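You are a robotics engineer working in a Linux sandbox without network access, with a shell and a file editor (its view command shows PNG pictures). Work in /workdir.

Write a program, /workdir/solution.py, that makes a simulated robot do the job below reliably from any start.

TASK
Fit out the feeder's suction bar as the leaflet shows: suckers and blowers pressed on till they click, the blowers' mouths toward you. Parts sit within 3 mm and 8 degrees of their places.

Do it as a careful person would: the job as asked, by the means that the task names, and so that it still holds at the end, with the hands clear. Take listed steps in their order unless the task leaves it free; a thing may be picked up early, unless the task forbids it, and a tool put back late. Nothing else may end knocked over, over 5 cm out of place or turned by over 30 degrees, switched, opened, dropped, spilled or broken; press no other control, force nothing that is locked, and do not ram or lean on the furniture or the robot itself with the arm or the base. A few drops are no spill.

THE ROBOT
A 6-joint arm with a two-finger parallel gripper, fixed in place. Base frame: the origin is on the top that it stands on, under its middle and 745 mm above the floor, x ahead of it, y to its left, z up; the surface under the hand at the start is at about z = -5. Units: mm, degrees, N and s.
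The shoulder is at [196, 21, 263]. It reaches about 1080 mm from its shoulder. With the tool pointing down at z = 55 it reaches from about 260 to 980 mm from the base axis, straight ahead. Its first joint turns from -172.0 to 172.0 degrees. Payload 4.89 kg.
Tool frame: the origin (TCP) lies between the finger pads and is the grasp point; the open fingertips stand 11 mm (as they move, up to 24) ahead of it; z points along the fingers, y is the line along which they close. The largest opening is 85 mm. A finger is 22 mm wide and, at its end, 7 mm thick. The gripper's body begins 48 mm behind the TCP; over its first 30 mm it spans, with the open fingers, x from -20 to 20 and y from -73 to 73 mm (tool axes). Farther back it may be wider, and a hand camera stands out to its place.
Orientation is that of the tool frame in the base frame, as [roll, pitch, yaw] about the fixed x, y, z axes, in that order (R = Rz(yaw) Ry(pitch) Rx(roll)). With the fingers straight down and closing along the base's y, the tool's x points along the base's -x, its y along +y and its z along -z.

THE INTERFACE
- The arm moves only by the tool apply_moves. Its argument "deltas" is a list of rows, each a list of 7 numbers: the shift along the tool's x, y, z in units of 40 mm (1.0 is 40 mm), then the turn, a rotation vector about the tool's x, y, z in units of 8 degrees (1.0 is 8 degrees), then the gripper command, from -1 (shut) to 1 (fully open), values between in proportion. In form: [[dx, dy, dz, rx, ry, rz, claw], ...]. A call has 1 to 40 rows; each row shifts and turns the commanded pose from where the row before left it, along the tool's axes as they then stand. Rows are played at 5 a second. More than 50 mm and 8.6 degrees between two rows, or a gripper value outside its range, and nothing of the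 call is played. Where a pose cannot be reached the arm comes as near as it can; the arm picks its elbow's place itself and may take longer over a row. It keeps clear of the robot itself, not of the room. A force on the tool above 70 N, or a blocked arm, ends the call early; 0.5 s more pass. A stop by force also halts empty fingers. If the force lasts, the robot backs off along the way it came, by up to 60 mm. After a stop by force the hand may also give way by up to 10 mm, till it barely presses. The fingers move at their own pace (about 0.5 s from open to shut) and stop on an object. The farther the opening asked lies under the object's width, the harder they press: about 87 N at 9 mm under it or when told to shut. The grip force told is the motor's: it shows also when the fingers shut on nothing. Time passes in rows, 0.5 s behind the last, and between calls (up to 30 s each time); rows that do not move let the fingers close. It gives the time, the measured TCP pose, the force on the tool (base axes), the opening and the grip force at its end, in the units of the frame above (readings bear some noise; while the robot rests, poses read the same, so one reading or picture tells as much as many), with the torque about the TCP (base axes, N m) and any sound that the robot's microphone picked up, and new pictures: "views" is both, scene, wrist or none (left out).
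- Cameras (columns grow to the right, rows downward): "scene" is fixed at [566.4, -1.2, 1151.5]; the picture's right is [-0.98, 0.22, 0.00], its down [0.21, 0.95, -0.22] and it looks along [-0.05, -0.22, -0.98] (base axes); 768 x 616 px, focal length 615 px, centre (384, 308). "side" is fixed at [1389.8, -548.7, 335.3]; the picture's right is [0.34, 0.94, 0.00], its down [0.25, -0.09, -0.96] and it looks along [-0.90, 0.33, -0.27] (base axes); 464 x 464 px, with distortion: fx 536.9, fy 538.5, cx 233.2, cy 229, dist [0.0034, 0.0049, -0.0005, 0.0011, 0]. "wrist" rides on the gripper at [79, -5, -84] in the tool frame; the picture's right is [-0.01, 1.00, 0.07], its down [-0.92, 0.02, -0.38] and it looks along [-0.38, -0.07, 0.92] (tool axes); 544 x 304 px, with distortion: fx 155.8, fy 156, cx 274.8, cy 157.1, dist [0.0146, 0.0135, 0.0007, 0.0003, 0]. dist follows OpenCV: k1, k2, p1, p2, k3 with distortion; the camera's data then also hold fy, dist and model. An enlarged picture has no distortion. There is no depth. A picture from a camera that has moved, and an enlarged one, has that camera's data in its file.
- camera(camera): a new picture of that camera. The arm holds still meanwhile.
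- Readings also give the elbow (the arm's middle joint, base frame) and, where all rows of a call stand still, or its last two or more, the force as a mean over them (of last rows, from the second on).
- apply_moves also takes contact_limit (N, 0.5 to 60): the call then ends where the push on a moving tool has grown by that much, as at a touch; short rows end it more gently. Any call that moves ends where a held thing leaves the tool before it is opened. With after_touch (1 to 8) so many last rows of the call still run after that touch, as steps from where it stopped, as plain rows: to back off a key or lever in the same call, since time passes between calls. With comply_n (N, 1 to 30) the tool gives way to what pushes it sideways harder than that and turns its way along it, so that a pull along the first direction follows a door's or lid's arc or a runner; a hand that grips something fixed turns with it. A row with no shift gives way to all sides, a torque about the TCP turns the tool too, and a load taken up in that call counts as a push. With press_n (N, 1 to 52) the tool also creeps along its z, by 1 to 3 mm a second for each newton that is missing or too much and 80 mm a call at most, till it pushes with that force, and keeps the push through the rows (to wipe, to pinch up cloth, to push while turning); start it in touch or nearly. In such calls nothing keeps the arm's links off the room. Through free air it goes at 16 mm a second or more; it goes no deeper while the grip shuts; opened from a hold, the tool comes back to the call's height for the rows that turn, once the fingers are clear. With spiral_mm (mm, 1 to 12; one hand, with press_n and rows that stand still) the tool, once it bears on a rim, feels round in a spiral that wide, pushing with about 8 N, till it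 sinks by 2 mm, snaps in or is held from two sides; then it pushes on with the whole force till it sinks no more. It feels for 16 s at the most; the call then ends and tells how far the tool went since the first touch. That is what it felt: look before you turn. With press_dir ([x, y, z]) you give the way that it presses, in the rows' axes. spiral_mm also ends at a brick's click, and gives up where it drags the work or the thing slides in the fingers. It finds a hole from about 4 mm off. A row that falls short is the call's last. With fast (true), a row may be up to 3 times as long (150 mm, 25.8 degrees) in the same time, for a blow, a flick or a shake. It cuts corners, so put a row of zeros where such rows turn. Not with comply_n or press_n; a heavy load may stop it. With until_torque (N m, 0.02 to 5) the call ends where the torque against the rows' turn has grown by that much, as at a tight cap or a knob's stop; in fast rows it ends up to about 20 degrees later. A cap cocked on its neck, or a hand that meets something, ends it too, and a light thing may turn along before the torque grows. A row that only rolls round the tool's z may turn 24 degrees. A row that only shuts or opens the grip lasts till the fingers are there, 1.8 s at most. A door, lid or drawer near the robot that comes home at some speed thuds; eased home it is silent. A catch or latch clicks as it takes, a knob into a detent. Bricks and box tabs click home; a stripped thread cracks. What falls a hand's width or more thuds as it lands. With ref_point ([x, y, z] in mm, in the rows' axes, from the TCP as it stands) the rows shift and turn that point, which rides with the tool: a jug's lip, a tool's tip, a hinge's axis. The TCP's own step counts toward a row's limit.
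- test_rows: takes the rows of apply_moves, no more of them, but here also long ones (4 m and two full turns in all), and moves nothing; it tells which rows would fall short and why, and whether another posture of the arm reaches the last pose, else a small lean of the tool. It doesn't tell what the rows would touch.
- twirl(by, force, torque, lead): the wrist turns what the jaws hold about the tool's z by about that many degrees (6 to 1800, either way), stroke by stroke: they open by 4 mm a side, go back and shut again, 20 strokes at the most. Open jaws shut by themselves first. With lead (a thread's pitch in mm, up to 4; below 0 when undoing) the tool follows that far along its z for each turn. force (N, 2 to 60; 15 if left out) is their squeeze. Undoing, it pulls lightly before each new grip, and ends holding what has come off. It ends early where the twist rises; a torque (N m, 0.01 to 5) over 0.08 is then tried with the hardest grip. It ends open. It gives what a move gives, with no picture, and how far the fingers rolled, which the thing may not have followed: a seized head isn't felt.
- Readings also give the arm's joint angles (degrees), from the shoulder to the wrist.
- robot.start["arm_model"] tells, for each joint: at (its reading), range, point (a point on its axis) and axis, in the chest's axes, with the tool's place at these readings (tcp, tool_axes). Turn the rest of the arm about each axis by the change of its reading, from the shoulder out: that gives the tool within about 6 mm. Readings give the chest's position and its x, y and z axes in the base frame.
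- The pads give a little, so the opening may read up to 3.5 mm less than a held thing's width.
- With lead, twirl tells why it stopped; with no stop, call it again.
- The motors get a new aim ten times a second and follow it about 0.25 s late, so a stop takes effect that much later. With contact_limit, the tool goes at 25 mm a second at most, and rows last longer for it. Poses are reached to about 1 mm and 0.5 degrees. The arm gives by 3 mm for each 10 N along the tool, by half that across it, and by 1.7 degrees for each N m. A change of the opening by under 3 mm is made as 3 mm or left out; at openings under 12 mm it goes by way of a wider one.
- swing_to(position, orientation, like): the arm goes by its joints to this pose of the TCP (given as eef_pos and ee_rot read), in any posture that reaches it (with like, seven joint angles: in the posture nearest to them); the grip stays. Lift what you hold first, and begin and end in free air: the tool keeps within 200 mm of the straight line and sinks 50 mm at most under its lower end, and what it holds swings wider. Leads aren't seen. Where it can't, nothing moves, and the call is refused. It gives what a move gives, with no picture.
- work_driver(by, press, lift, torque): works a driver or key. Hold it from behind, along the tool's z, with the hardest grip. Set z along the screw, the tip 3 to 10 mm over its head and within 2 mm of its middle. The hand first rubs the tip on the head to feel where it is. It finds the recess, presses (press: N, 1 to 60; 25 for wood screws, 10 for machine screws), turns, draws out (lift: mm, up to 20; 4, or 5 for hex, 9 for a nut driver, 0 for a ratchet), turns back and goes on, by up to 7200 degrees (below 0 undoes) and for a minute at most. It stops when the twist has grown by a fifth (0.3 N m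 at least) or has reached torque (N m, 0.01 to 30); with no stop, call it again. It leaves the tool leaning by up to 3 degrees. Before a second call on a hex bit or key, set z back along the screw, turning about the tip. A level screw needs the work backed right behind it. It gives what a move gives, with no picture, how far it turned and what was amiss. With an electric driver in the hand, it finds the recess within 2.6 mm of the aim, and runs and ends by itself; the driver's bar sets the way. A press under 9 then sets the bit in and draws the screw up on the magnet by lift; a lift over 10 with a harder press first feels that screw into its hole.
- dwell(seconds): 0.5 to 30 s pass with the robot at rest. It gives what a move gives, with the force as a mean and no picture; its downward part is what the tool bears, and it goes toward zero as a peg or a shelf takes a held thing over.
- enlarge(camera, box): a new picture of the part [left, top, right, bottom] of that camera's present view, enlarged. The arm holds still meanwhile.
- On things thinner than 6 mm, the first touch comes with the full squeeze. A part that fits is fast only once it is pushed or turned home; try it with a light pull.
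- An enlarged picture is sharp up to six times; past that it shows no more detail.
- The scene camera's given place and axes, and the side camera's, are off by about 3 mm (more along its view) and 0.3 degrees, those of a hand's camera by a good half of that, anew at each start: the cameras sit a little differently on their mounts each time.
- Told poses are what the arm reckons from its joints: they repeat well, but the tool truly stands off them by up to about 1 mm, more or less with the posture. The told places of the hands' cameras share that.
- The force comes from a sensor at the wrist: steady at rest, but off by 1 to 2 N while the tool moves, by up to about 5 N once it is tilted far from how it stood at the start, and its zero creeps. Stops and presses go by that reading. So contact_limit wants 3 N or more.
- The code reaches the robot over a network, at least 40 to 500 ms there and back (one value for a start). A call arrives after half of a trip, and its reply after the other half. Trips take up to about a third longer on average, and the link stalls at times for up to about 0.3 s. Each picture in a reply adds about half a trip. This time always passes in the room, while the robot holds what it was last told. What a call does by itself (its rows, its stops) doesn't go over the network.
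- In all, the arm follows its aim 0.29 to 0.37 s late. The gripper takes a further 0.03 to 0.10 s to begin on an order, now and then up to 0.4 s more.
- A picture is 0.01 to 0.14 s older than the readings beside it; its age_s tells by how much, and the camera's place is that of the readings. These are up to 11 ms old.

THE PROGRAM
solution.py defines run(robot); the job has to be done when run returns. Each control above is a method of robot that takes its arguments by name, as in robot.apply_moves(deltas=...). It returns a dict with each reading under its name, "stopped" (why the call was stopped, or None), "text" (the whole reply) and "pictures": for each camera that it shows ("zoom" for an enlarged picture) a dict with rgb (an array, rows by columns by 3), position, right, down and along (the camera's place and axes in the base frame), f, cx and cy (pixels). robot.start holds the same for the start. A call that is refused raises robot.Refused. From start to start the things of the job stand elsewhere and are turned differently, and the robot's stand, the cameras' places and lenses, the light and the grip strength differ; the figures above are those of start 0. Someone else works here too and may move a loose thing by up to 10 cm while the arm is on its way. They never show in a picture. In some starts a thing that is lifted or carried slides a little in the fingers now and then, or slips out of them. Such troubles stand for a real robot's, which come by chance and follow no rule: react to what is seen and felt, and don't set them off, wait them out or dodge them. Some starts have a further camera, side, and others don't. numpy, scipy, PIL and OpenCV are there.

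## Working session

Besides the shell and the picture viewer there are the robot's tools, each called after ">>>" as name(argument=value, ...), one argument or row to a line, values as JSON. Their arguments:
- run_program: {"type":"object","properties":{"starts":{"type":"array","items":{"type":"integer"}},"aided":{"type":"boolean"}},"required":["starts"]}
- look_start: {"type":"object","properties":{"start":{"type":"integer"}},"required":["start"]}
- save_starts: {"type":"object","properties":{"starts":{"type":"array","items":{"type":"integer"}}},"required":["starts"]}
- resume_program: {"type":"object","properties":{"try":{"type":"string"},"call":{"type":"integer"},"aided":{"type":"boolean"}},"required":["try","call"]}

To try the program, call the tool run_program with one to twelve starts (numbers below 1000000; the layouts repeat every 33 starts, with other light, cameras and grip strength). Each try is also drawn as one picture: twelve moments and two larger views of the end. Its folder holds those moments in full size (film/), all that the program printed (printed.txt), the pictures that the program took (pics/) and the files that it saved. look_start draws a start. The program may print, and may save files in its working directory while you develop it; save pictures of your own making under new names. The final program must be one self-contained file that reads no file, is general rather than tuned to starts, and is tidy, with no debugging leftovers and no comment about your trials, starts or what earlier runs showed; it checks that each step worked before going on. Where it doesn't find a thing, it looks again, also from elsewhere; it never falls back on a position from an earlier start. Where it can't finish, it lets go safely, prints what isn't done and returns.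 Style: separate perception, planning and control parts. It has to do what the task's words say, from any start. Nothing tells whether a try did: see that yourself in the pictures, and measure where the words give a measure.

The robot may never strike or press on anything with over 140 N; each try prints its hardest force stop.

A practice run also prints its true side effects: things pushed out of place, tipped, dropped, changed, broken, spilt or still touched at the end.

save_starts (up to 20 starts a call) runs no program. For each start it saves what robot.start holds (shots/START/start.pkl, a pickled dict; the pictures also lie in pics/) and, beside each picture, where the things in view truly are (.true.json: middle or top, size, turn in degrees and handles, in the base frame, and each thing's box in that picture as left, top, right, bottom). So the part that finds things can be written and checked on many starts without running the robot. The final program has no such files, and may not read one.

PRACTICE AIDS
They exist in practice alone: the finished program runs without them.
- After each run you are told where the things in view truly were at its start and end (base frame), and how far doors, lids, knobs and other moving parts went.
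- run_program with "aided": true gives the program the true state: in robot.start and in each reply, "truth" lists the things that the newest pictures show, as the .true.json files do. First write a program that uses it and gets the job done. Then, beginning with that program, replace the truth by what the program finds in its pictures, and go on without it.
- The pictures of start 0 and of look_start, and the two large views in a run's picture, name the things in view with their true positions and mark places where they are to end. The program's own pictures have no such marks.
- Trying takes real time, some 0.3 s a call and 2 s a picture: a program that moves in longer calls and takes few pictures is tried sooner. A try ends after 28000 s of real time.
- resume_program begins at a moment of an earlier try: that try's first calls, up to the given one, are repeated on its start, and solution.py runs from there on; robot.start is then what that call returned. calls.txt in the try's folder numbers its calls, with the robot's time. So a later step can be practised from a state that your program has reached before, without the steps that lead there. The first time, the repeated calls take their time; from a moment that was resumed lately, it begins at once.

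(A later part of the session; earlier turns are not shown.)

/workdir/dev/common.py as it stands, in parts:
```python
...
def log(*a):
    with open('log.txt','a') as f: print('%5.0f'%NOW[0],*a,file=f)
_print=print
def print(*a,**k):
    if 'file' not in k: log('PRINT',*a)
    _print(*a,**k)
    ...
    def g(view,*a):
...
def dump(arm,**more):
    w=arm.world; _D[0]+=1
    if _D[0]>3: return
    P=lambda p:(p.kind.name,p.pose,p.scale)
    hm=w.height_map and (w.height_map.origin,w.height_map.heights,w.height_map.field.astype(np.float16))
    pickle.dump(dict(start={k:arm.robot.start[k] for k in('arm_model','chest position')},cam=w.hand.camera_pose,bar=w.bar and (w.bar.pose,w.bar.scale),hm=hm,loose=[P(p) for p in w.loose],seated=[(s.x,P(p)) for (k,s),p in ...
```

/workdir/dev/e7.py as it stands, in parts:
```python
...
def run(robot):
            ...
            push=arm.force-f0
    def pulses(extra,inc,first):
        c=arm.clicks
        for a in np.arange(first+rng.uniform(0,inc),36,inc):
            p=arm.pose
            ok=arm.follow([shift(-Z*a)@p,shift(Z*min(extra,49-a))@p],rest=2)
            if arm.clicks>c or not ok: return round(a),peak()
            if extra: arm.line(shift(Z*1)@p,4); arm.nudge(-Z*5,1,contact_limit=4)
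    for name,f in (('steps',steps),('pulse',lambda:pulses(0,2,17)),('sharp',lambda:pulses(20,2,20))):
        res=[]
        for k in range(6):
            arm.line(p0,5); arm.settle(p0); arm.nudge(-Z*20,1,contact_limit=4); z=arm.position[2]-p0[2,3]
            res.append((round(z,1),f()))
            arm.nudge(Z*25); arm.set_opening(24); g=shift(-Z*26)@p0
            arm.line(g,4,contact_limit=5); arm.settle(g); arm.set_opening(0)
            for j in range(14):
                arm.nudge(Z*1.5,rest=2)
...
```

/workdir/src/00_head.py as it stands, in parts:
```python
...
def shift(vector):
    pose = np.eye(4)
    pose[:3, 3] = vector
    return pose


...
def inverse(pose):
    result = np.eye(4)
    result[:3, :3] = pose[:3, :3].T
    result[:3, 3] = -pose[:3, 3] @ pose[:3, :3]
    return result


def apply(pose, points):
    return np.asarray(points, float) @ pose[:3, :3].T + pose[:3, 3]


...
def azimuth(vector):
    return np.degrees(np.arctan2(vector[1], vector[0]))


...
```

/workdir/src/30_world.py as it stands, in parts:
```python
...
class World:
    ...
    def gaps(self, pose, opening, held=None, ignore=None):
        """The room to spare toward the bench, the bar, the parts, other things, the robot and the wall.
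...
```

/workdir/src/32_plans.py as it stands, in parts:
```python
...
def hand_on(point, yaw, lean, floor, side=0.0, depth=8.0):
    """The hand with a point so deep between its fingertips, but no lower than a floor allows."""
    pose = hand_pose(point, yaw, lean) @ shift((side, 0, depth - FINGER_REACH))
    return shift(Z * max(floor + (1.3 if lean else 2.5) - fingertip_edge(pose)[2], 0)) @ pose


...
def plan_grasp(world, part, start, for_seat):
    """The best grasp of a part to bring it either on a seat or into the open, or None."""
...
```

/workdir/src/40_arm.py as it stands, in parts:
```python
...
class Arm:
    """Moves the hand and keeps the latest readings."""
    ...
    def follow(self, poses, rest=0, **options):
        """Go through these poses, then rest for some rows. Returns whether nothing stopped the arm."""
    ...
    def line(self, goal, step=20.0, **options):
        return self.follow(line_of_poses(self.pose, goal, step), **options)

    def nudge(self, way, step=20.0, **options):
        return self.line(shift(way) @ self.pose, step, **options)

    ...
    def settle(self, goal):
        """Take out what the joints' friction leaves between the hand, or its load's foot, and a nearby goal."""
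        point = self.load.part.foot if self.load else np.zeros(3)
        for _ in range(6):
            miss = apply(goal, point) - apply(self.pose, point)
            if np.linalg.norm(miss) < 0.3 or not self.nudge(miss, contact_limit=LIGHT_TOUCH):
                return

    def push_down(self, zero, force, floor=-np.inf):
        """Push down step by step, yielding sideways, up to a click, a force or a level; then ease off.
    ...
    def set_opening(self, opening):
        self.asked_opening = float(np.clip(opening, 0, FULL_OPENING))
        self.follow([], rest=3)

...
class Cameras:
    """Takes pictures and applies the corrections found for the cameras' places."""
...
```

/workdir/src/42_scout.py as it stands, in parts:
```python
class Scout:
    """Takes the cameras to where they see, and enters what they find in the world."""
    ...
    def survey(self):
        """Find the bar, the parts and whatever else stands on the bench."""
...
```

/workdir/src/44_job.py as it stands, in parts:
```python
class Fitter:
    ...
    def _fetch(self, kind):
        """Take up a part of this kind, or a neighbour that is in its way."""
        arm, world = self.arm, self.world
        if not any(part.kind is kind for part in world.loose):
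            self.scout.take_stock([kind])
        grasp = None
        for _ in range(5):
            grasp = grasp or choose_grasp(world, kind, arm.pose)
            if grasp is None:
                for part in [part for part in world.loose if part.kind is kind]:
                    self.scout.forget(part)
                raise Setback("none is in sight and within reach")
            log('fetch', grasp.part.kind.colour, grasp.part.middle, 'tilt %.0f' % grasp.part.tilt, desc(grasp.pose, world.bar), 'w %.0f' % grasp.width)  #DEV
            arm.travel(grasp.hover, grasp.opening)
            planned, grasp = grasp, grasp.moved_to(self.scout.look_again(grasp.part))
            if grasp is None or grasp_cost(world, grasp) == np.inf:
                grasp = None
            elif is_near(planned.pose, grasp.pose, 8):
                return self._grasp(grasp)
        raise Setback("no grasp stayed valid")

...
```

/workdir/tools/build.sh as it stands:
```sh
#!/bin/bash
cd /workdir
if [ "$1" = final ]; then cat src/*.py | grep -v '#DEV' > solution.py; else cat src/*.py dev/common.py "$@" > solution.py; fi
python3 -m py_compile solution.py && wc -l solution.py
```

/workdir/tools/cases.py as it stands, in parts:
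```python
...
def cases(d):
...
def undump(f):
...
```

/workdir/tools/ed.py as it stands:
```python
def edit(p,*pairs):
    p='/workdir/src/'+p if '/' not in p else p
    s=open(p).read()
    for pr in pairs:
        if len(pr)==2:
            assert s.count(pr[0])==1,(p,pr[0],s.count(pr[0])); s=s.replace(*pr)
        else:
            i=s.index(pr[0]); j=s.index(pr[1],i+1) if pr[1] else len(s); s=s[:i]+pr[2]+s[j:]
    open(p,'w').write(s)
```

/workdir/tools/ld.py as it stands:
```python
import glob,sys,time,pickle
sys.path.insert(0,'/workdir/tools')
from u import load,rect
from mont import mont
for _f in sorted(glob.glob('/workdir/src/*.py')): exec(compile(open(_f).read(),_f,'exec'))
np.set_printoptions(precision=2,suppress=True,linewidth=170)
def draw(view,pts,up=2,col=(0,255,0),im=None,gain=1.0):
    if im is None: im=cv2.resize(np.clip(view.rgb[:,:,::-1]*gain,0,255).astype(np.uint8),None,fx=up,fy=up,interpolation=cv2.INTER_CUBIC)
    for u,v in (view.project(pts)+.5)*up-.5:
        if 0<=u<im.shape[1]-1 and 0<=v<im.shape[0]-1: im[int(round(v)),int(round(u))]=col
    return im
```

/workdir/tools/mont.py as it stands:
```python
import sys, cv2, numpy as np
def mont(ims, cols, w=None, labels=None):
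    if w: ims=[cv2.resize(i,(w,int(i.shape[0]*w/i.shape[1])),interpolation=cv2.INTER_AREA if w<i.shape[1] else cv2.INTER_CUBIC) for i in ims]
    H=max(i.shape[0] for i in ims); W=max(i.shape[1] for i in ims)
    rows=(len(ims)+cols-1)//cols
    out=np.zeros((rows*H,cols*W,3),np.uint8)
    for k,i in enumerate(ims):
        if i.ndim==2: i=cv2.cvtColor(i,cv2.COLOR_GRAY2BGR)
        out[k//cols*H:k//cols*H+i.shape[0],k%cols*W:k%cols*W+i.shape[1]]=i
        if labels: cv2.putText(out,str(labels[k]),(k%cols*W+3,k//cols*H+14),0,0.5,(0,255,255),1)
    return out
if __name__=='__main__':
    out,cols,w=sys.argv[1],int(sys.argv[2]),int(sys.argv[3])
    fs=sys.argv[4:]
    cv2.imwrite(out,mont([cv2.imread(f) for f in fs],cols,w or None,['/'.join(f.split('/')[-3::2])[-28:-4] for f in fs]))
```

```bash
cd /workdir && python3 - <<'E'
s=open('dev/e7.py').read()
i=s.index("    for name,f in")
s=s[:i]+'''    for name,f in (('pulse',lambda:pulses(0,2,17)),('steps',steps)):
        res=[]
        for k in range(8 if name=='pulse' else 0):
            arm.line(p0,5); arm.settle(p0); free=arm.nudge(-Z*10,1,contact_limit=4); z=arm.position[2]-p0[2,3]
            if free: _print('no touch',res); return
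            res.append((round(z,1),f()))
            arm.nudge(Z*25); arm.set_opening(24); g=shift(-Z*26)@p0
            arm.line(g,4,contact_limit=5); arm.settle(g); arm.set_opening(0)
            for a in range(10,34,2):
                p=arm.pose; arm.follow([shift(Z*a)@p,shift(Z*(g[2,3]+5-p[2,3]))@p if a==10 else p],rest=2)
                if arm.position[2]>g[2,3]+2: break
            up=arm.position[2]-g[2,3]
            log(name,res[-1],'pulled',up,a,arm.force,arm.clicks)
            arm.set_opening(24); arm.line(shift(Z*10)@p0,8); arm.set_opening(0)
        _print(name,[(float(a),b) for a,b in res])
'''
open('dev/e7.py','w').write(s)
E
tools/build.sh dev/e7.py
```

```text
2348 solution.py
```

>>> resume_program(
  try="022_start1",
  call=439,
)

```text
start 1: the program ran to its end; ended at 752 s after 32 calls; force stops 0; side effects: none; picture: runs/028_start1/film.png
truly, at the start (base frame, mm): long brass sleeve middle [589.0, -95.0, 5.0], turned -53.0 degrees; short steel sleeve middle [341.0, 175.0, 0.0], turned -106.0 degrees; long brass sleeve middle [414.0, -93.0, 5.0], turned 117.0 degrees; short steel sleeve middle [423.0, 121.0, 0.0], turned 38.0 degrees; big black sucker middle [-11.0, 399.0, 3.0], turned -109.0 degrees; small blue sucker middle [260.0, -16.0, 3.0], turned -54.0 degrees; red blower middle [497.0, -242.0, 1.0], turned 133.0 degrees; big black sucker middle [137.0, 280.0, 3.0], turned -18.0 degrees; small blue sucker middle [442.0, 159.0, 3.0], turned 64.0 degrees; red blower middle [342.0, -78.0, 1.0], turned 139.0 degrees; leaflet middle [433.0, 377.0, 115.0], turned -30.0 degrees; drier bottle middle [168.0, 626.0, 103.0], turned -65.0 degrees
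truly, at the end (base frame, mm): long brass sleeve middle [235.0, 159.0, 51.0], turned -54.0 degrees; short steel sleeve middle [347.0, 61.0, 46.0], turned -122.0 degrees; long brass sleeve middle [422.0, -5.0, 51.0], turned 117.0 degrees; short steel sleeve middle [310.0, 94.0, 46.0], turned 6.0 degrees; big black sucker middle [235.0, 159.0, 75.0], turned 177.0 degrees; small blue sucker middle [310.0, 94.0, 65.0], turned 66.0 degrees; red blower middle [343.0, -64.0, 1.0], turned 92.0 degrees; big black sucker middle [422.0, -4.0, 75.0], turned -94.0 degrees; small blue sucker middle [347.0, 61.0, 65.0], turned -56.0 degrees; red blower middle [267.0, 121.0, 48.0], turned -43.0 degrees; drilled block middle [656.0, -51.0, 12.0], turned -85.0 degrees; spray powder carton middle [711.0, 143.0, 92.0], turned -148.0 degrees; leaflet middle [433.0, 377.0, 115.0], turned -30.0 degrees
no touch [(np.float64(-5.5), (24, 0))]
```

```bash
cd /workdir && cut -c1-150 runs/028_start1/log.txt | head -30
```

```text
  718    !! ['heard: snap'] 
  735    !! ['heard: pop'] 
  735 pulse (np.float64(-5.5), (24, 0)) pulled 9.099999999999994 12 [-0.9  0.1 10.3] 1
  738    !! ['heard: thud'] 
```

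```bash
cd /workdir && python3 - <<'E'
s=open('dev/e7.py').read()
i=s.index("    for name,f in")
s=s[:i]+'''    for name,f,n in (('pulse',lambda:pulses(0,2,17),8),('steps',steps,0)):
        res=[]
        for k in range(n):
            arm.line(p0,5); arm.settle(p0); free=arm.nudge(-Z*10,1,contact_limit=4); z=arm.position[2]-p0[2,3]
            if free: _print('no touch',res); return
            res.append((float(round(z,1)),f()))
            arm.nudge(Z*25); arm.set_opening(24); g=shift(-Z*26)@p0
            arm.line(g,4,contact_limit=5); arm.settle(g); arm.set_opening(0); g=arm.pose
            for j in range(14):
                arm.nudge(Z*1.0,rest=2)
                if arm.position[2]>g[2,3]+5.5: break
            up=arm.position[2]-g[2,3]
            arm.push_down(f0,19,g[2,3]+6.8)
            log(name,res[-1],'pulled',up,j,arm.position[2]-g[2,3],arm.force,arm.clicks)
            if arm.position[2]>g[2,3]+8: _print('not back in',res); return
            arm.set_opening(24); arm.line(shift(Z*10)@p0,8); arm.set_opening(0)
        _print(name,res)
'''
open('dev/e7.py','w').write(s)
E
tools/build.sh dev/e7.py
```

```text
2350 solution.py
```

>>> resume_program(
  try="022_start1",
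  call=439,
)

```text
start 1: the program ran to its end; ended at 1168 s after 311 calls; force stops 4, the hardest at 87 N; side effects: the hand isn't clear of sb blower0; picture: runs/029_start1/film.png
truly, at the start (base frame, mm): long brass sleeve middle [589.0, -95.0, 5.0], turned -53.0 degrees; short steel sleeve middle [341.0, 175.0, 0.0], turned -106.0 degrees; long brass sleeve middle [414.0, -93.0, 5.0], turned 117.0 degrees; short steel sleeve middle [423.0, 121.0, 0.0], turned 38.0 degrees; big black sucker middle [-11.0, 399.0, 3.0], turned -109.0 degrees; small blue sucker middle [260.0, -16.0, 3.0], turned -54.0 degrees; red blower middle [497.0, -242.0, 1.0], turned 133.0 degrees; big black sucker middle [137.0, 280.0, 3.0], turned -18.0 degrees; small blue sucker middle [442.0, 159.0, 3.0], turned 64.0 degrees; red blower middle [342.0, -78.0, 1.0], turned 139.0 degrees; leaflet middle [433.0, 377.0, 115.0], turned -30.0 degrees; drier bottle middle [168.0, 626.0, 103.0], turned -65.0 degrees
truly, at the end (base frame, mm): long brass sleeve middle [235.0, 159.0, 51.0], turned -54.0 degrees; short steel sleeve middle [347.0, 61.0, 46.0], turned -122.0 degrees; long brass sleeve middle [422.0, -5.0, 51.0], turned 117.0 degrees; short steel sleeve middle [310.0, 94.0, 46.0], turned 6.0 degrees; big black sucker middle [235.0, 159.0, 75.0], turned 177.0 degrees; small blue sucker middle [310.0, 94.0, 65.0], turned 66.0 degrees; red blower middle [379.0, 23.0, 54.0], turned -43.0 degrees; big black sucker middle [422.0, -4.0, 75.0], turned -94.0 degrees; small blue sucker middle [347.0, 61.0, 65.0], turned -56.0 degrees; red blower middle [267.0, 121.0, 48.0], turned -43.0 degrees; drilled block middle [656.0, -51.0, 12.0], turned -85.0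 degrees; spray powder carton middle [711.0, 143.0, 92.0], turned -148.0 degrees; leaflet middle [433.0, 377.0, 115.0], turned -30.0 degrees
pulse [(-5.5, (24, 0)), (-6.2, (23, 0)), (-6.3, (23, 0)), (-5.7, (25, 70)), (-6.0, (26, 87)), (-5.6, (26, 79)), (-6.0, (25, 75)), (-6.4, (22, 0))]
steps []
```

```bash
cd /workdir && cut -c1-150 runs/029_start1/log.txt | head -30
```

```text
  718    !! ['heard: snap'] 
  743    !! ['heard: pop'] 
  755 pulse (-5.5, (24, 0)) pulled 10.700000000000003 9 5.099999999999994 [ 2.4 -1.5  2.2] 1
  775    !! ['heard: snap'] 
  804    !! ['heard: pop'] 
  814 pulse (-6.2, (23, 0)) pulled 10.400000000000006 9 4.900000000000006 [ 1.6 -1.9  3. ] 2
  836    !! ['heard: snap'] 
  869 pulse (-6.3, (23, 0)) pulled 8.400000000000006 7 6.5 [1.1 0.4 2.9] 3
  891    !! [] stopped in row 2: the force on the tool passed its limit at 70 N (the readings are from af
  924 pulse (-5.7, (25, 70)) pulled 8.199999999999989 8 6.199999999999989 [0.7 0.6 0.5] 3
  947    !! [] stopped in row 2: the force on the tool passed its limit at 87 N (the readings are from af
  981 pulse (-6.0, (26, 87)) pulled 8.700000000000003 7 6.400000000000006 [1.7 0.8 2.2] 3
 1005    !! [] stopped in row 2: the force on the tool passed its limit at 79 N (the readings are from af
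 1042 pulse (-5.6, (26, 79)) pulled 8.200000000000003 8 6.099999999999994 [1.6 0.6 2.5] 3
 1064    !! [] stopped in row 3: the force on the tool passed its limit at 75 N (the readings are from af
 1092    !! ['heard: pop'] 
 1102 pulse (-6.0, (25, 75)) pulled 11.5 8 5.700000000000003 [ 1.8 -0.9  2.6] 3
 1124    !! ['heard: snap'] 
 1152    !! ['heard: pop'] 
 1163 pulse (-6.4, (22, 0)) pulled 10.899999999999991 9 5.3999999999999915 [ 1.9 -1.1  2.9] 4
```

>>> run_program(
  starts=[13,15],
  aided=true,
)

```text
start 13: the program ran to its end; ended at 736 s after 457 calls; force stops 0; side effects: none; picture: runs/030_start13/film.png
truly, at the start (base frame, mm): long brass sleeve middle [281.0, -412.0, 7.0], turned 76.0 degrees; short steel sleeve middle [40.0, -532.0, 3.0], turned 12.0 degrees; long brass sleeve middle [466.0, -395.0, 7.0], turned -102.0 degrees; short steel sleeve middle [43.0, -452.0, 3.0], turned -95.0 degrees; big black sucker middle [538.0, -730.0, 6.0], turned 91.0 degrees; small blue sucker middle [164.0, -470.0, 6.0], turned 30.0 degrees; red blower middle [132.0, -353.0, 4.0], turned -83.0 degrees; big black sucker middle [349.0, -599.0, 6.0], turned -84.0 degrees; small blue sucker middle [213.0, -552.0, 6.0], turned 110.0 degrees; red blower middle [-118.0, -407.0, 4.0], turned 31.0 degrees
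truly, at the end (base frame, mm): long brass sleeve middle [324.0, -557.0, 50.0], turned 76.0 degrees; short steel sleeve middle [253.0, -496.0, 46.0], turned 27.0 degrees; long brass sleeve middle [147.0, -407.0, 50.0], turned -117.0 degrees; short steel sleeve middle [217.0, -467.0, 46.0], turned -80.0 degrees; big black sucker middle [147.0, -407.0, 73.0], turned 62.0 degrees; small blue sucker middle [217.0, -467.0, 63.0], turned 29.0 degrees; red blower middle [294.0, -522.0, 48.0], turned 140.0 degrees; big black sucker middle [324.0, -557.0, 73.0], turned -88.0 degrees; small blue sucker middle [253.0, -497.0, 63.0], turned 140.0 degrees; red blower middle [-118.0, -407.0, 4.0], turned 31.0 degrees
red blower: none is in sight and within reach
red blower: none is in sight and within reach
red blower: none is in sight and within reach
red blower: none is in sight and within reach
red blower: none is in sight and within reach
red blower: none is in sight and within reach
red blower: none is in sight and within reach
stopping: gave up on the red blowers
not done: a red blower is not put on

start 15: the program ran to its end; ended at 1041 s after 609 calls; force stops 1, the hardest at 74 N; side effects: none; picture: runs/030_start15/film.png
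truly, at the start (base frame, mm): long brass sleeve middle [609.0, -73.0, 7.0], turned -15.0 degrees; short steel sleeve middle [671.0, -413.0, 3.0], turned 6.0 degrees; long brass sleeve middle [474.0, -293.0, 7.0], turned -31.0 degrees; short steel sleeve middle [316.0, 46.0, 3.0], turned -93.0 degrees; big black sucker middle [748.0, -307.0, 6.0], turned 142.0 degrees; small blue sucker middle [634.0, -279.0, 6.0], turned -128.0 degrees; red blower middle [387.0, 29.0, 4.0], turned 135.0 degrees; big black sucker middle [592.0, -321.0, 6.0], turned 158.0 degrees; small blue sucker middle [948.0, -38.0, 6.0], turned -79.0 degrees; red blower middle [731.0, -154.0, 4.0], turned -63.0 degrees
truly, at the end (base frame, mm): long brass sleeve middle [473.0, -83.0, 50.0], turned 14.0 degrees; short steel sleeve middle [588.0, -161.0, 45.0], turned 51.0 degrees; long brass sleeve middle [664.0, -213.0, 50.0], turned 176.0 degrees; short steel sleeve middle [549.0, -134.0, 45.0], turned -109.0 degrees; big black sucker middle [473.0, -83.0, 73.0], turned 139.0 degrees; small blue sucker middle [588.0, -161.0, 63.0], turned -69.0 degrees; red blower middle [507.0, -115.0, 47.0], turned -36.0 degrees; big black sucker middle [664.0, -213.0, 73.0], turned -143.0 degrees; small blue sucker middle [549.0, -135.0, 63.0], turned -137.0 degrees; red blower middle [622.0, -193.0, 47.0], turned -35.0 degrees; leaflet middle [697.0, 81.0, 118.0], turned -42.0 degrees; drilled block middle [884.0, -214.0, 4.0], turned 17.0 degrees
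red blower: it is not yet fully turned
the suction bar is fitted out
```

```bash
cd /workdir && grep -h 'rss' runs/030_*/log.txt; grep -h 'jab\|borne\|passed its' runs/030_*/log.txt | cut -c1-110; grep 'red' runs/030_start13/log.txt | grep -v 'fit[0-9]' | head -40 | cut -c1-150
```

```text
   29 rss (149, (-1, -1), (-1, -1))
   29 rss (330, (-1, -1), (-1, -1))
   60 rss (335, (-1, -1), (-1, -1))
   60 rss (469, (-1, -1), (-1, -1))
   60 rss (469, (-1, -1), (-1, -1))
  736 END clicks 5 rss (469, (-1, -1), (-1, -1))
   26 rss (149, (-1, -1), (-1, -1))
   26 rss (333, (-1, -1), (-1, -1))
   66 rss (336, (-1, -1), (-1, -1))
   95 rss (470, (-1, -1), (-1, -1))
   95 rss (470, (-1, -1), (-1, -1))
 1041 END clicks 6 rss (470, (-1, -1), (-1, -1))
  301    jab 31
  301    pressed: borne False felt height 1.2 side [ 0.2 -0.1]
  373    jab 22
  373    pressed: borne False felt height 1.1 side [0.6 0.6]
  429    jab 13
  429    pressed: borne False felt height 1.5 side [-0.2  0.1]
  480    jab 13
  480    pressed: borne False felt height 1.2 side [-0.4 -0.1]
  597    jab 25
  597    pressed: borne False felt height 1.5 side [0.4 0.3]
  343    jab 37
  343    pressed: borne False felt height 1.7 side [ 0.3 -0.3]
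  428    jab 37
  428    pressed: borne False felt height 1.6 side [-0.6  0.2]
  526    jab 37
  526    pressed: borne False felt height 1.5 side [-0.3  0.2]
  628    jab 46
  628    pressed: borne False felt height 1.6 side [0.3 0. ]
  836    !! ['heard: snap'] stopped in row 3: the force on the tool passed its limit at 74 N (the readings are
  836    jab 52
  836    pressed: borne True felt height 0.1 side [ 1.3 -1.1]
 1013    jab 46
 1013    pressed: borne False felt height 1.9 side [-0.3 -0.7]
   60    lead scene red [ 139. -354.] merit 0.70 
   60    lead wrist red [-109. -398.] merit 0.66 
  483 fetch red [ 138.8 -359.6    2.5] tilt 90 yaw -134 lean -37 w 31
  600 PRINT red blower: none is in sight and within reach
  611    lead wrist red [-117. -400.] merit 0.49 
  611 PRINT red blower: none is in sight and within reach
  611    lead wrist red [-117. -400.] merit 0.48 
  617    lead wrist red [-117. -398.] merit 0.47 
  628    lead scene red [-119. -398.] merit 0.54 ERR [-1.4 -0.3 -0.6] tilt 90/90 yaw -149/31.0
  628 PRINT red blower: none is in sight and within reach
  628    lead scene red [-119. -398.] merit 0.55 ERR [-1.5 -0.3 -0.6] tilt 90/90 yaw -149/31.0
  628    lead wrist red [-119. -402.] merit 0.65 ERR [ 0.9 -2.  -0.6] tilt 90/90 yaw -149/31.0
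  628 PRINT red blower: none is in sight and within reach
  628    lead scene red [-119. -398.] merit 0.54 ERR [-1.5 -0.3 -0.6] tilt 90/90 yaw -149/31.0
  628    lead wrist red [-119. -402.] merit 0.63 ERR [ 0.8 -2.  -0.6] tilt 90/90 yaw -149/31.0
  648    lead wrist red [-117. -398.] merit 0.46 
  658    lead scene red [-119. -398.] merit 0.54 ERR [-1.4 -0.3 -0.6] tilt 90/90 yaw -149/31.0
  658    lead wrist red [-119. -402.] merit 0.65 ERR [ 1.  -2.1 -0.6] tilt 90/90 yaw -149/31.0
  670    lead wrist red [-113. -398.] merit 0.41 ERR [ 1.5 -0.7 -0.6] tilt 90/90 yaw -149/31.0
  670 PRINT red blower: none is in sight and within reach
  677    lead wrist red [-117. -400.] merit 0.51 
  688    lead scene red [-119. -398.] merit 0.56 ERR [-1.4 -0.3 -0.6] tilt 90/90 yaw -149/31.0
  688    lead wrist red [-119. -402.] merit 0.66 ERR [ 1.2 -2.  -0.6] tilt 90/90 yaw -149/31.0
  700    lead wrist red [-113. -396.] merit 0.41 ERR [ 1.8 -0.7 -0.6] tilt 90/90 yaw -149/31.0
  700    lead wrist red [-113. -394.] merit 0.42 ERR [ 1.7 -0.7 -0.6] tilt 90/90 yaw -149/31.0
  700 PRINT red blower: none is in sight and within reach
  700    lead wrist red [-113. -396.] merit 0.42 ERR [ 1.8 -0.7 -0.6] tilt 90/90 yaw -149/31.0
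  700    lead wrist red [-113. -394.] merit 0.42 ERR [ 1.6 -0.8 -0.6] tilt 90/90 yaw -149/31.0
  711    lead wrist red [-115. -398.] merit 0.48 
  722    lead scene red [-119. -398.] merit 0.54 ERR [-1.5 -0.3 -0.6] tilt 90/90 yaw -149/31.0
  722    lead wrist red [-119. -402.] merit 0.65 ERR [ 1.2 -2.1 -0.6] tilt 90/90 yaw -149/31.0
  734 PRINT red blower: none is in sight and within reach
  734 PRINT stopping: gave up on the red blowers
  736 PRINT not done: a red blower is not put on
```

```bash
cd /workdir && grep -v 'fit[0-9]\|held ' runs/030_start15/log.txt | grep -B4 -A4 'fully turned' | cut -c1-140; ls runs/030_start13/pics | head -30 | tr '\n' ' '
```

```text
  728    seated: height 5.8 angle -167.2 ERR [-0.1  0.  -0.2] tilt 0/0 yaw 43/133.0
  728 twist -167 yaw 77 lean 0
  746    twisted, grip 14.9 [2.2 3.  0.5] None
  749    seated: height 6.1 angle -124.7 ERR [-0.4  0.1 -0.8] tilt 1/1 yaw 0/90.0
  749 PRINT red blower: it is not yet fully turned
  749 twist -125 yaw -145 lean 0
  771    twisted, grip 14.9 [ 3.7 -1.   0.5] None
  775    seated: height 5.0 angle 1.3 ERR [-0.  -0.2 -2. ] tilt 1/1 yaw -126/-35.0
  775 press yaw 105 lean 0
000_scene.json 000_scene.png 000_side.json 000_side.png 000_wrist.json 000_wrist.png 002_scene.json 002_scene.png 003_scene.json 003_scene.png 004_wrist.json 004_wrist.png 005_zoom.json 005_zoom.png 006_scene.json 006_scene.png 007_wrist.json 007_wrist.png 010_scene.json 010_scene.png 011_wrist.json 011_wrist.png 014_scene.json 014_scene.png 015_wrist.json 015_wrist.png 017_scene.json 017_scene.png 018_wrist.json 018_wrist.png 
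```

```bash
cd /workdir && python3 - <<'E'
exec(open('/workdir/tools/ed.py').read())
edit('44_job.py',('''            if grasp is None:
                for part in''','''            if grasp is None:
                dump(arm)  #DEV
                for part in'''))
E
grep -n "fit[0-9]* red" runs/030_start13/log.txt | sed -n 6,14p; ls runs/030_start13/pics | grep wrist.png | tail -12 | tr '\n' ' '; python3 tools/mont.py /tmp/m.png 2 760 runs/030_start13/pics/010_scene.png runs/030_start13/pics/017_scene.png runs/030_start13/pics/011_wrist.png runs/030_start13/pics/015_wrist.png
```

```text
183:  543       fit045 red sup 0.85 (True, 1)
187:  565       fit046 red sup 0.65 (True, 0)
193:  600       fit047 red sup 0.73 (True, 1)
196:  611       fit048 red sup 0.49 (True, 90)
199:  611       fit049 red sup 0.48 (True, 90)
201:  617       fit050 red sup 0.47 (True, 90)
203:  628       fit051 red sup 0.54 (True, 90)
206:  628       fit052 red sup 0.55 (True, 90)
208:  628       fit053 red sup 0.65 (True, 90)
457_wrist.png 460_wrist.png 463_wrist.png 466_wrist.png 471_wrist.png 475_wrist.png 478_wrist.png 482_wrist.png 487_wrist.png 492_wrist.png 496_wrist.png 499_wrist.png 
```

View /tmp/m.png

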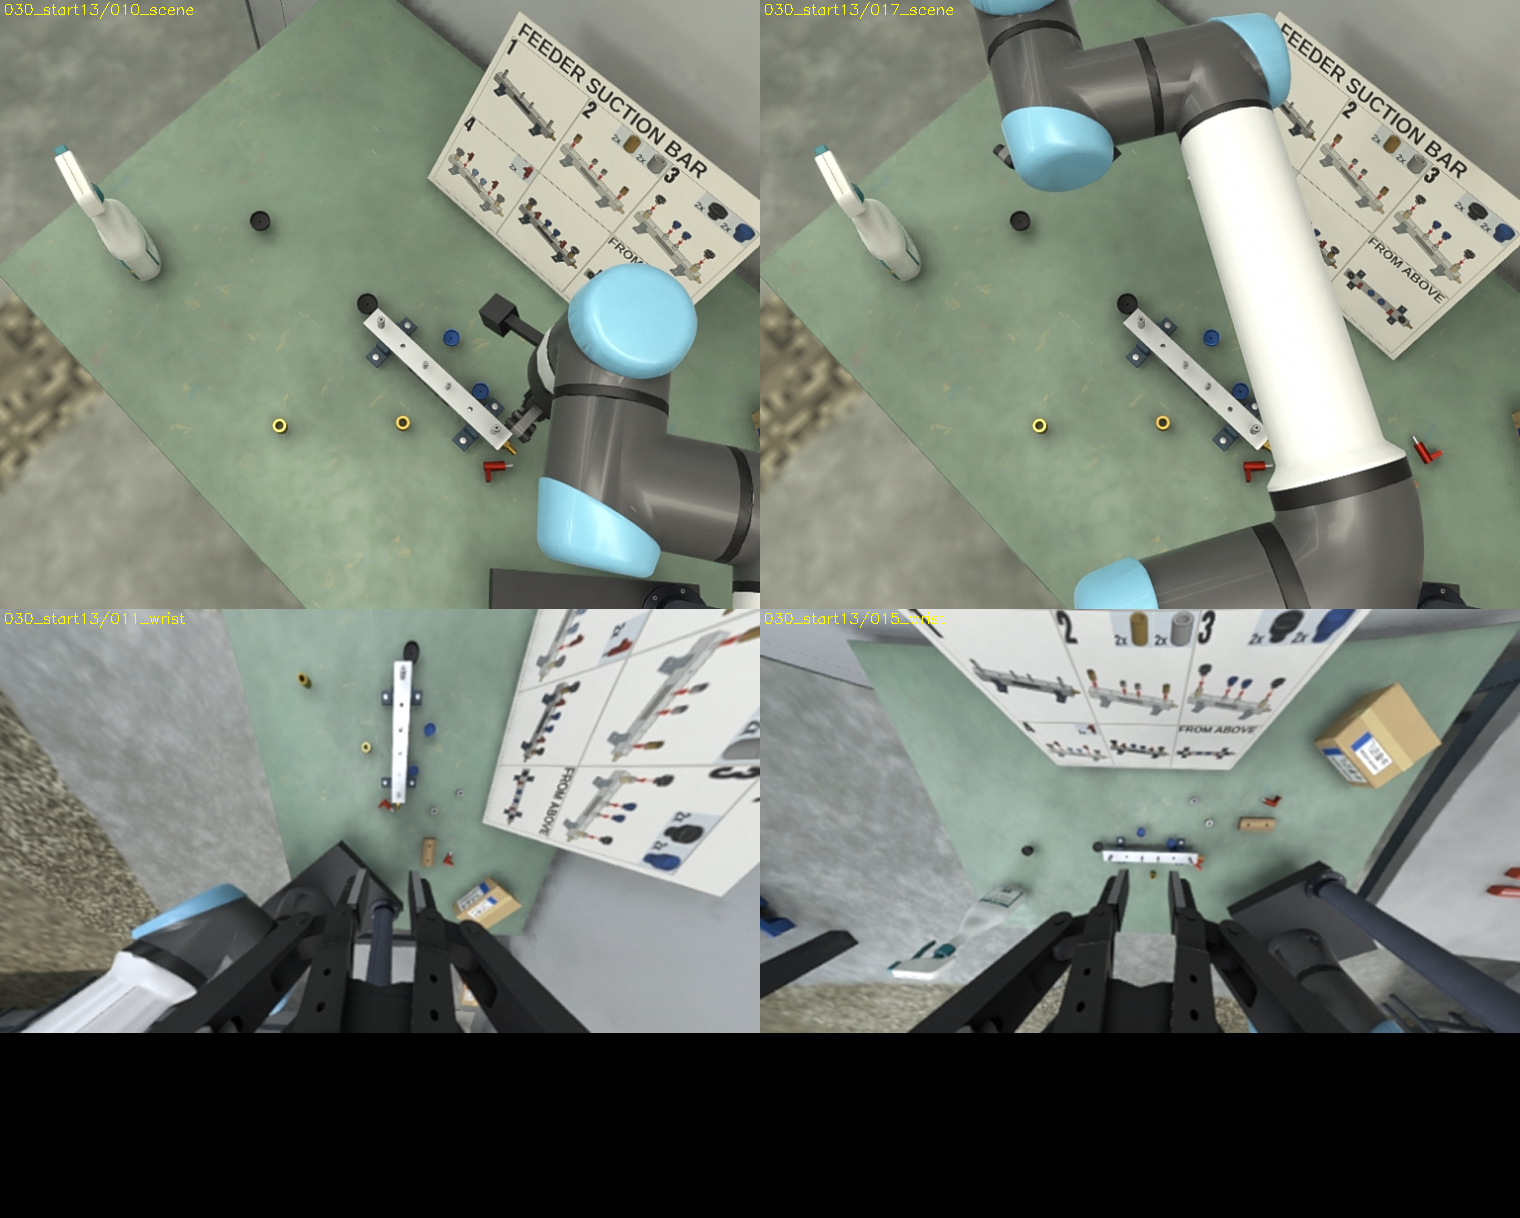

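```bash
cd /workdir && cat > dev/sv.py <<'E'
def run(robot):
    import tracemalloc
    arm = Arm(robot); cams=Cameras(robot, arm); scout = Scout(arm, cams)
    def wrapm(cls):
        f=cls.__init__
        def g(self,*a):
            tracemalloc.reset_peak(); b=tracemalloc.get_traced_memory()[0]; f(self,*a); c,p=tracemalloc.get_traced_memory()
            log('MEM',cls.__name__,b>>20,c>>20,p>>20,rss()[0])
        cls.__init__=g
    tracemalloc.start(); wrapm(HeightMap); wrapm(Overview)
    scout.survey(); dump(arm)
E
tools/build.sh dev/sv.py
```

```text
2325 solution.py
```

>>> run_program(
  starts=[13],
  aided=true,
)

```text
start 13: the program ran to its end; ended at 79 s after 46 calls; force stops 0; side effects: none; picture: runs/031_start13/film.png
truly, at the start (base frame, mm): long brass sleeve middle [281.0, -412.0, 7.0], turned 76.0 degrees; short steel sleeve middle [40.0, -532.0, 3.0], turned 12.0 degrees; long brass sleeve middle [466.0, -395.0, 7.0], turned -102.0 degrees; short steel sleeve middle [43.0, -452.0, 3.0], turned -95.0 degrees; big black sucker middle [538.0, -730.0, 6.0], turned 91.0 degrees; small blue sucker middle [164.0, -470.0, 6.0], turned 30.0 degrees; red blower middle [132.0, -353.0, 4.0], turned -83.0 degrees; big black sucker middle [349.0, -599.0, 6.0], turned -84.0 degrees; small blue sucker middle [213.0, -552.0, 6.0], turned 110.0 degrees; red blower middle [-118.0, -407.0, 4.0], turned 31.0 degrees
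truly, at the end (base frame, mm):
```

```bash
cd /workdir && grep MEM runs/031_start13/log.txt; cat > /tmp/t6.py <<'E'
exec(open('tools/ld.py').read()); exec(open('tools/cases.py').read())
w,D=undump('runs/031_start13/dump1.pkl')
p=min(w.loose,key=lambda p:np.linalg.norm(p.middle-(-118,-407,0)))
print(p.middle,apply(inverse(w.bar.pose),p.middle))
i,j=np.round((p.middle-w.height_map.origin)[:2]/10).astype(int)
print((w.height_map.heights[i-10:i+13,j-10:j+13]/10).astype(int))
for lean in (0,20,-20):
  for yaw in (0,180):
    pose=hand_on(p.grip_point,azimuth(p.axis)+yaw,lean,w.bar.bench_level)
    print(lean,yaw,w.gaps(pose,30,ignore=p),w.gaps(pose@shift(-Z*55),30,ignore=p))
print(plan_grasp(w,p,D['pose'],True) is None,plan_grasp(w,p,D['pose'],False) is None)
E
OMP_NUM_THREADS=1 python3 /tmp/t6.py
```

```text
   30 MEM HeightMap 46 108 208 360
   61 MEM Overview 218 264 294 416
   61 MEM Overview 264 295 335 471
   61 MEM HeightMap 216 230 331 497
[-113.41 -398.65    2.39] [320.57 161.1  -35.27]
[[0 0 0 0 0 0 0 0 0 0 0 0 0 0 0 0 0 0 0 0 0 0 0]
 [0 0 0 0 0 0 0 0 0 0 0 0 0 0 0 0 0 0 0 0 0 0 0]
 [0 0 0 0 0 0 0 0 0 0 0 0 0 0 0 0 0 0 0 0 0 0 0]
 [0 0 0 0 0 0 0 0 0 0 0 0 0 0 0 0 0 0 0 0 0 0 0]
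 [0 0 0 0 0 0 0 0 0 0 0 0 0 0 0 0 0 0 0 0 0 0 0]
 [0 0 0 0 0 0 0 0 0 0 0 0 0 0 0 0 0 0 0 0 0 0 0]
 [0 0 0 0 0 0 0 0 0 0 0 0 0 0 0 0 0 0 0 0 0 0 0]
 [0 0 0 0 0 0 0 0 0 0 0 0 0 0 0 0 0 0 0 0 0 0 0]
 [0 0 0 0 0 0 0 0 0 0 0 0 0 0 0 0 0 0 0 0 0 0 0]
 [0 0 0 0 0 0 0 0 0 0 0 0 0 0 0 0 0 0 0 0 0 0 0]
 [0 0 0 0 0 0 0 0 0 0 0 0 0 0 0 0 0 0 0 0 0 0 0]
 [0 0 0 0 0 0 0 0 0 0 0 0 0 0 0 1 0 0 0 0 0 0 0]
 [0 0 0 0 0 0 0 0 0 0 0 0 0 0 0 2 2 1 0 0 0 0 0]
 [0 0 0 0 0 0 0 0 0 0 0 0 0 1 1 3 3 2 1 0 0 0 0]
 [0 0 0 0 0 0 0 0 0 0 0 0 1 1 2 4 3 2 0 0 0 0 0]
 [0 0 0 0 0 0 0 0 0 0 0 0 2 2 3 4 3 1 0 0 0 0 0]
 [0 0 0 0 0 0 0 0 0 0 0 2 3 3 4 4 2 0 0 0 0 0 0]
 [0 0 0 0 0 0 0 0 0 0 2 3 4 4 4 2 0 0 0 0 0 0 0]
 [0 0 0 0 0 0 0 0 0 2 3 4 4 5 3 1 0 0 0 0 0 0 0]
 [0 0 0 0 0 0 0 0 0 0 4 5 5 3 1 0 0 0 0 0 0 0 0]
 [0 0 0 0 0 0 0 0 0 0 5 6 4 0 0 0 0 0 0 0 0 0 0]
 [0 0 0 0 0 0 0 0 0 0 0 0 0 0 0 0 0 0 0 0 0 0 0]
 [0 0 0 0 0 0 0 0 0 0 0 0 0 0 0 0 0 0 0 0 0 0 0]]
0 0 [  1.7   14.    14.    29.82 -91.97  14.  ] [ 14.    14.    14.    35.   -91.79  14.  ]
0 180 [  1.7   14.    14.    29.82 -91.97  14.  ] [ 14.    14.    14.    35.   -91.79  14.  ]
20 0 [  0.5   14.    14.    31.26 -53.03  14.  ] [ 14.  14.  14.  35. -46.  14.]
20 180 [  0.5   14.    14.    26.74 -51.92  14.  ] [ 14.    14.    14.    35.   -44.81  14.  ]
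-20 0 [  0.5   14.    14.    26.74 -51.92  14.  ] [ 14.    14.    14.    35.   -44.81  14.  ]
-20 180 [  0.5   14.    14.    29.13 -53.03  14.  ] [ 14.    14.    14.    20.65 -46.    14.  ]
True True
```

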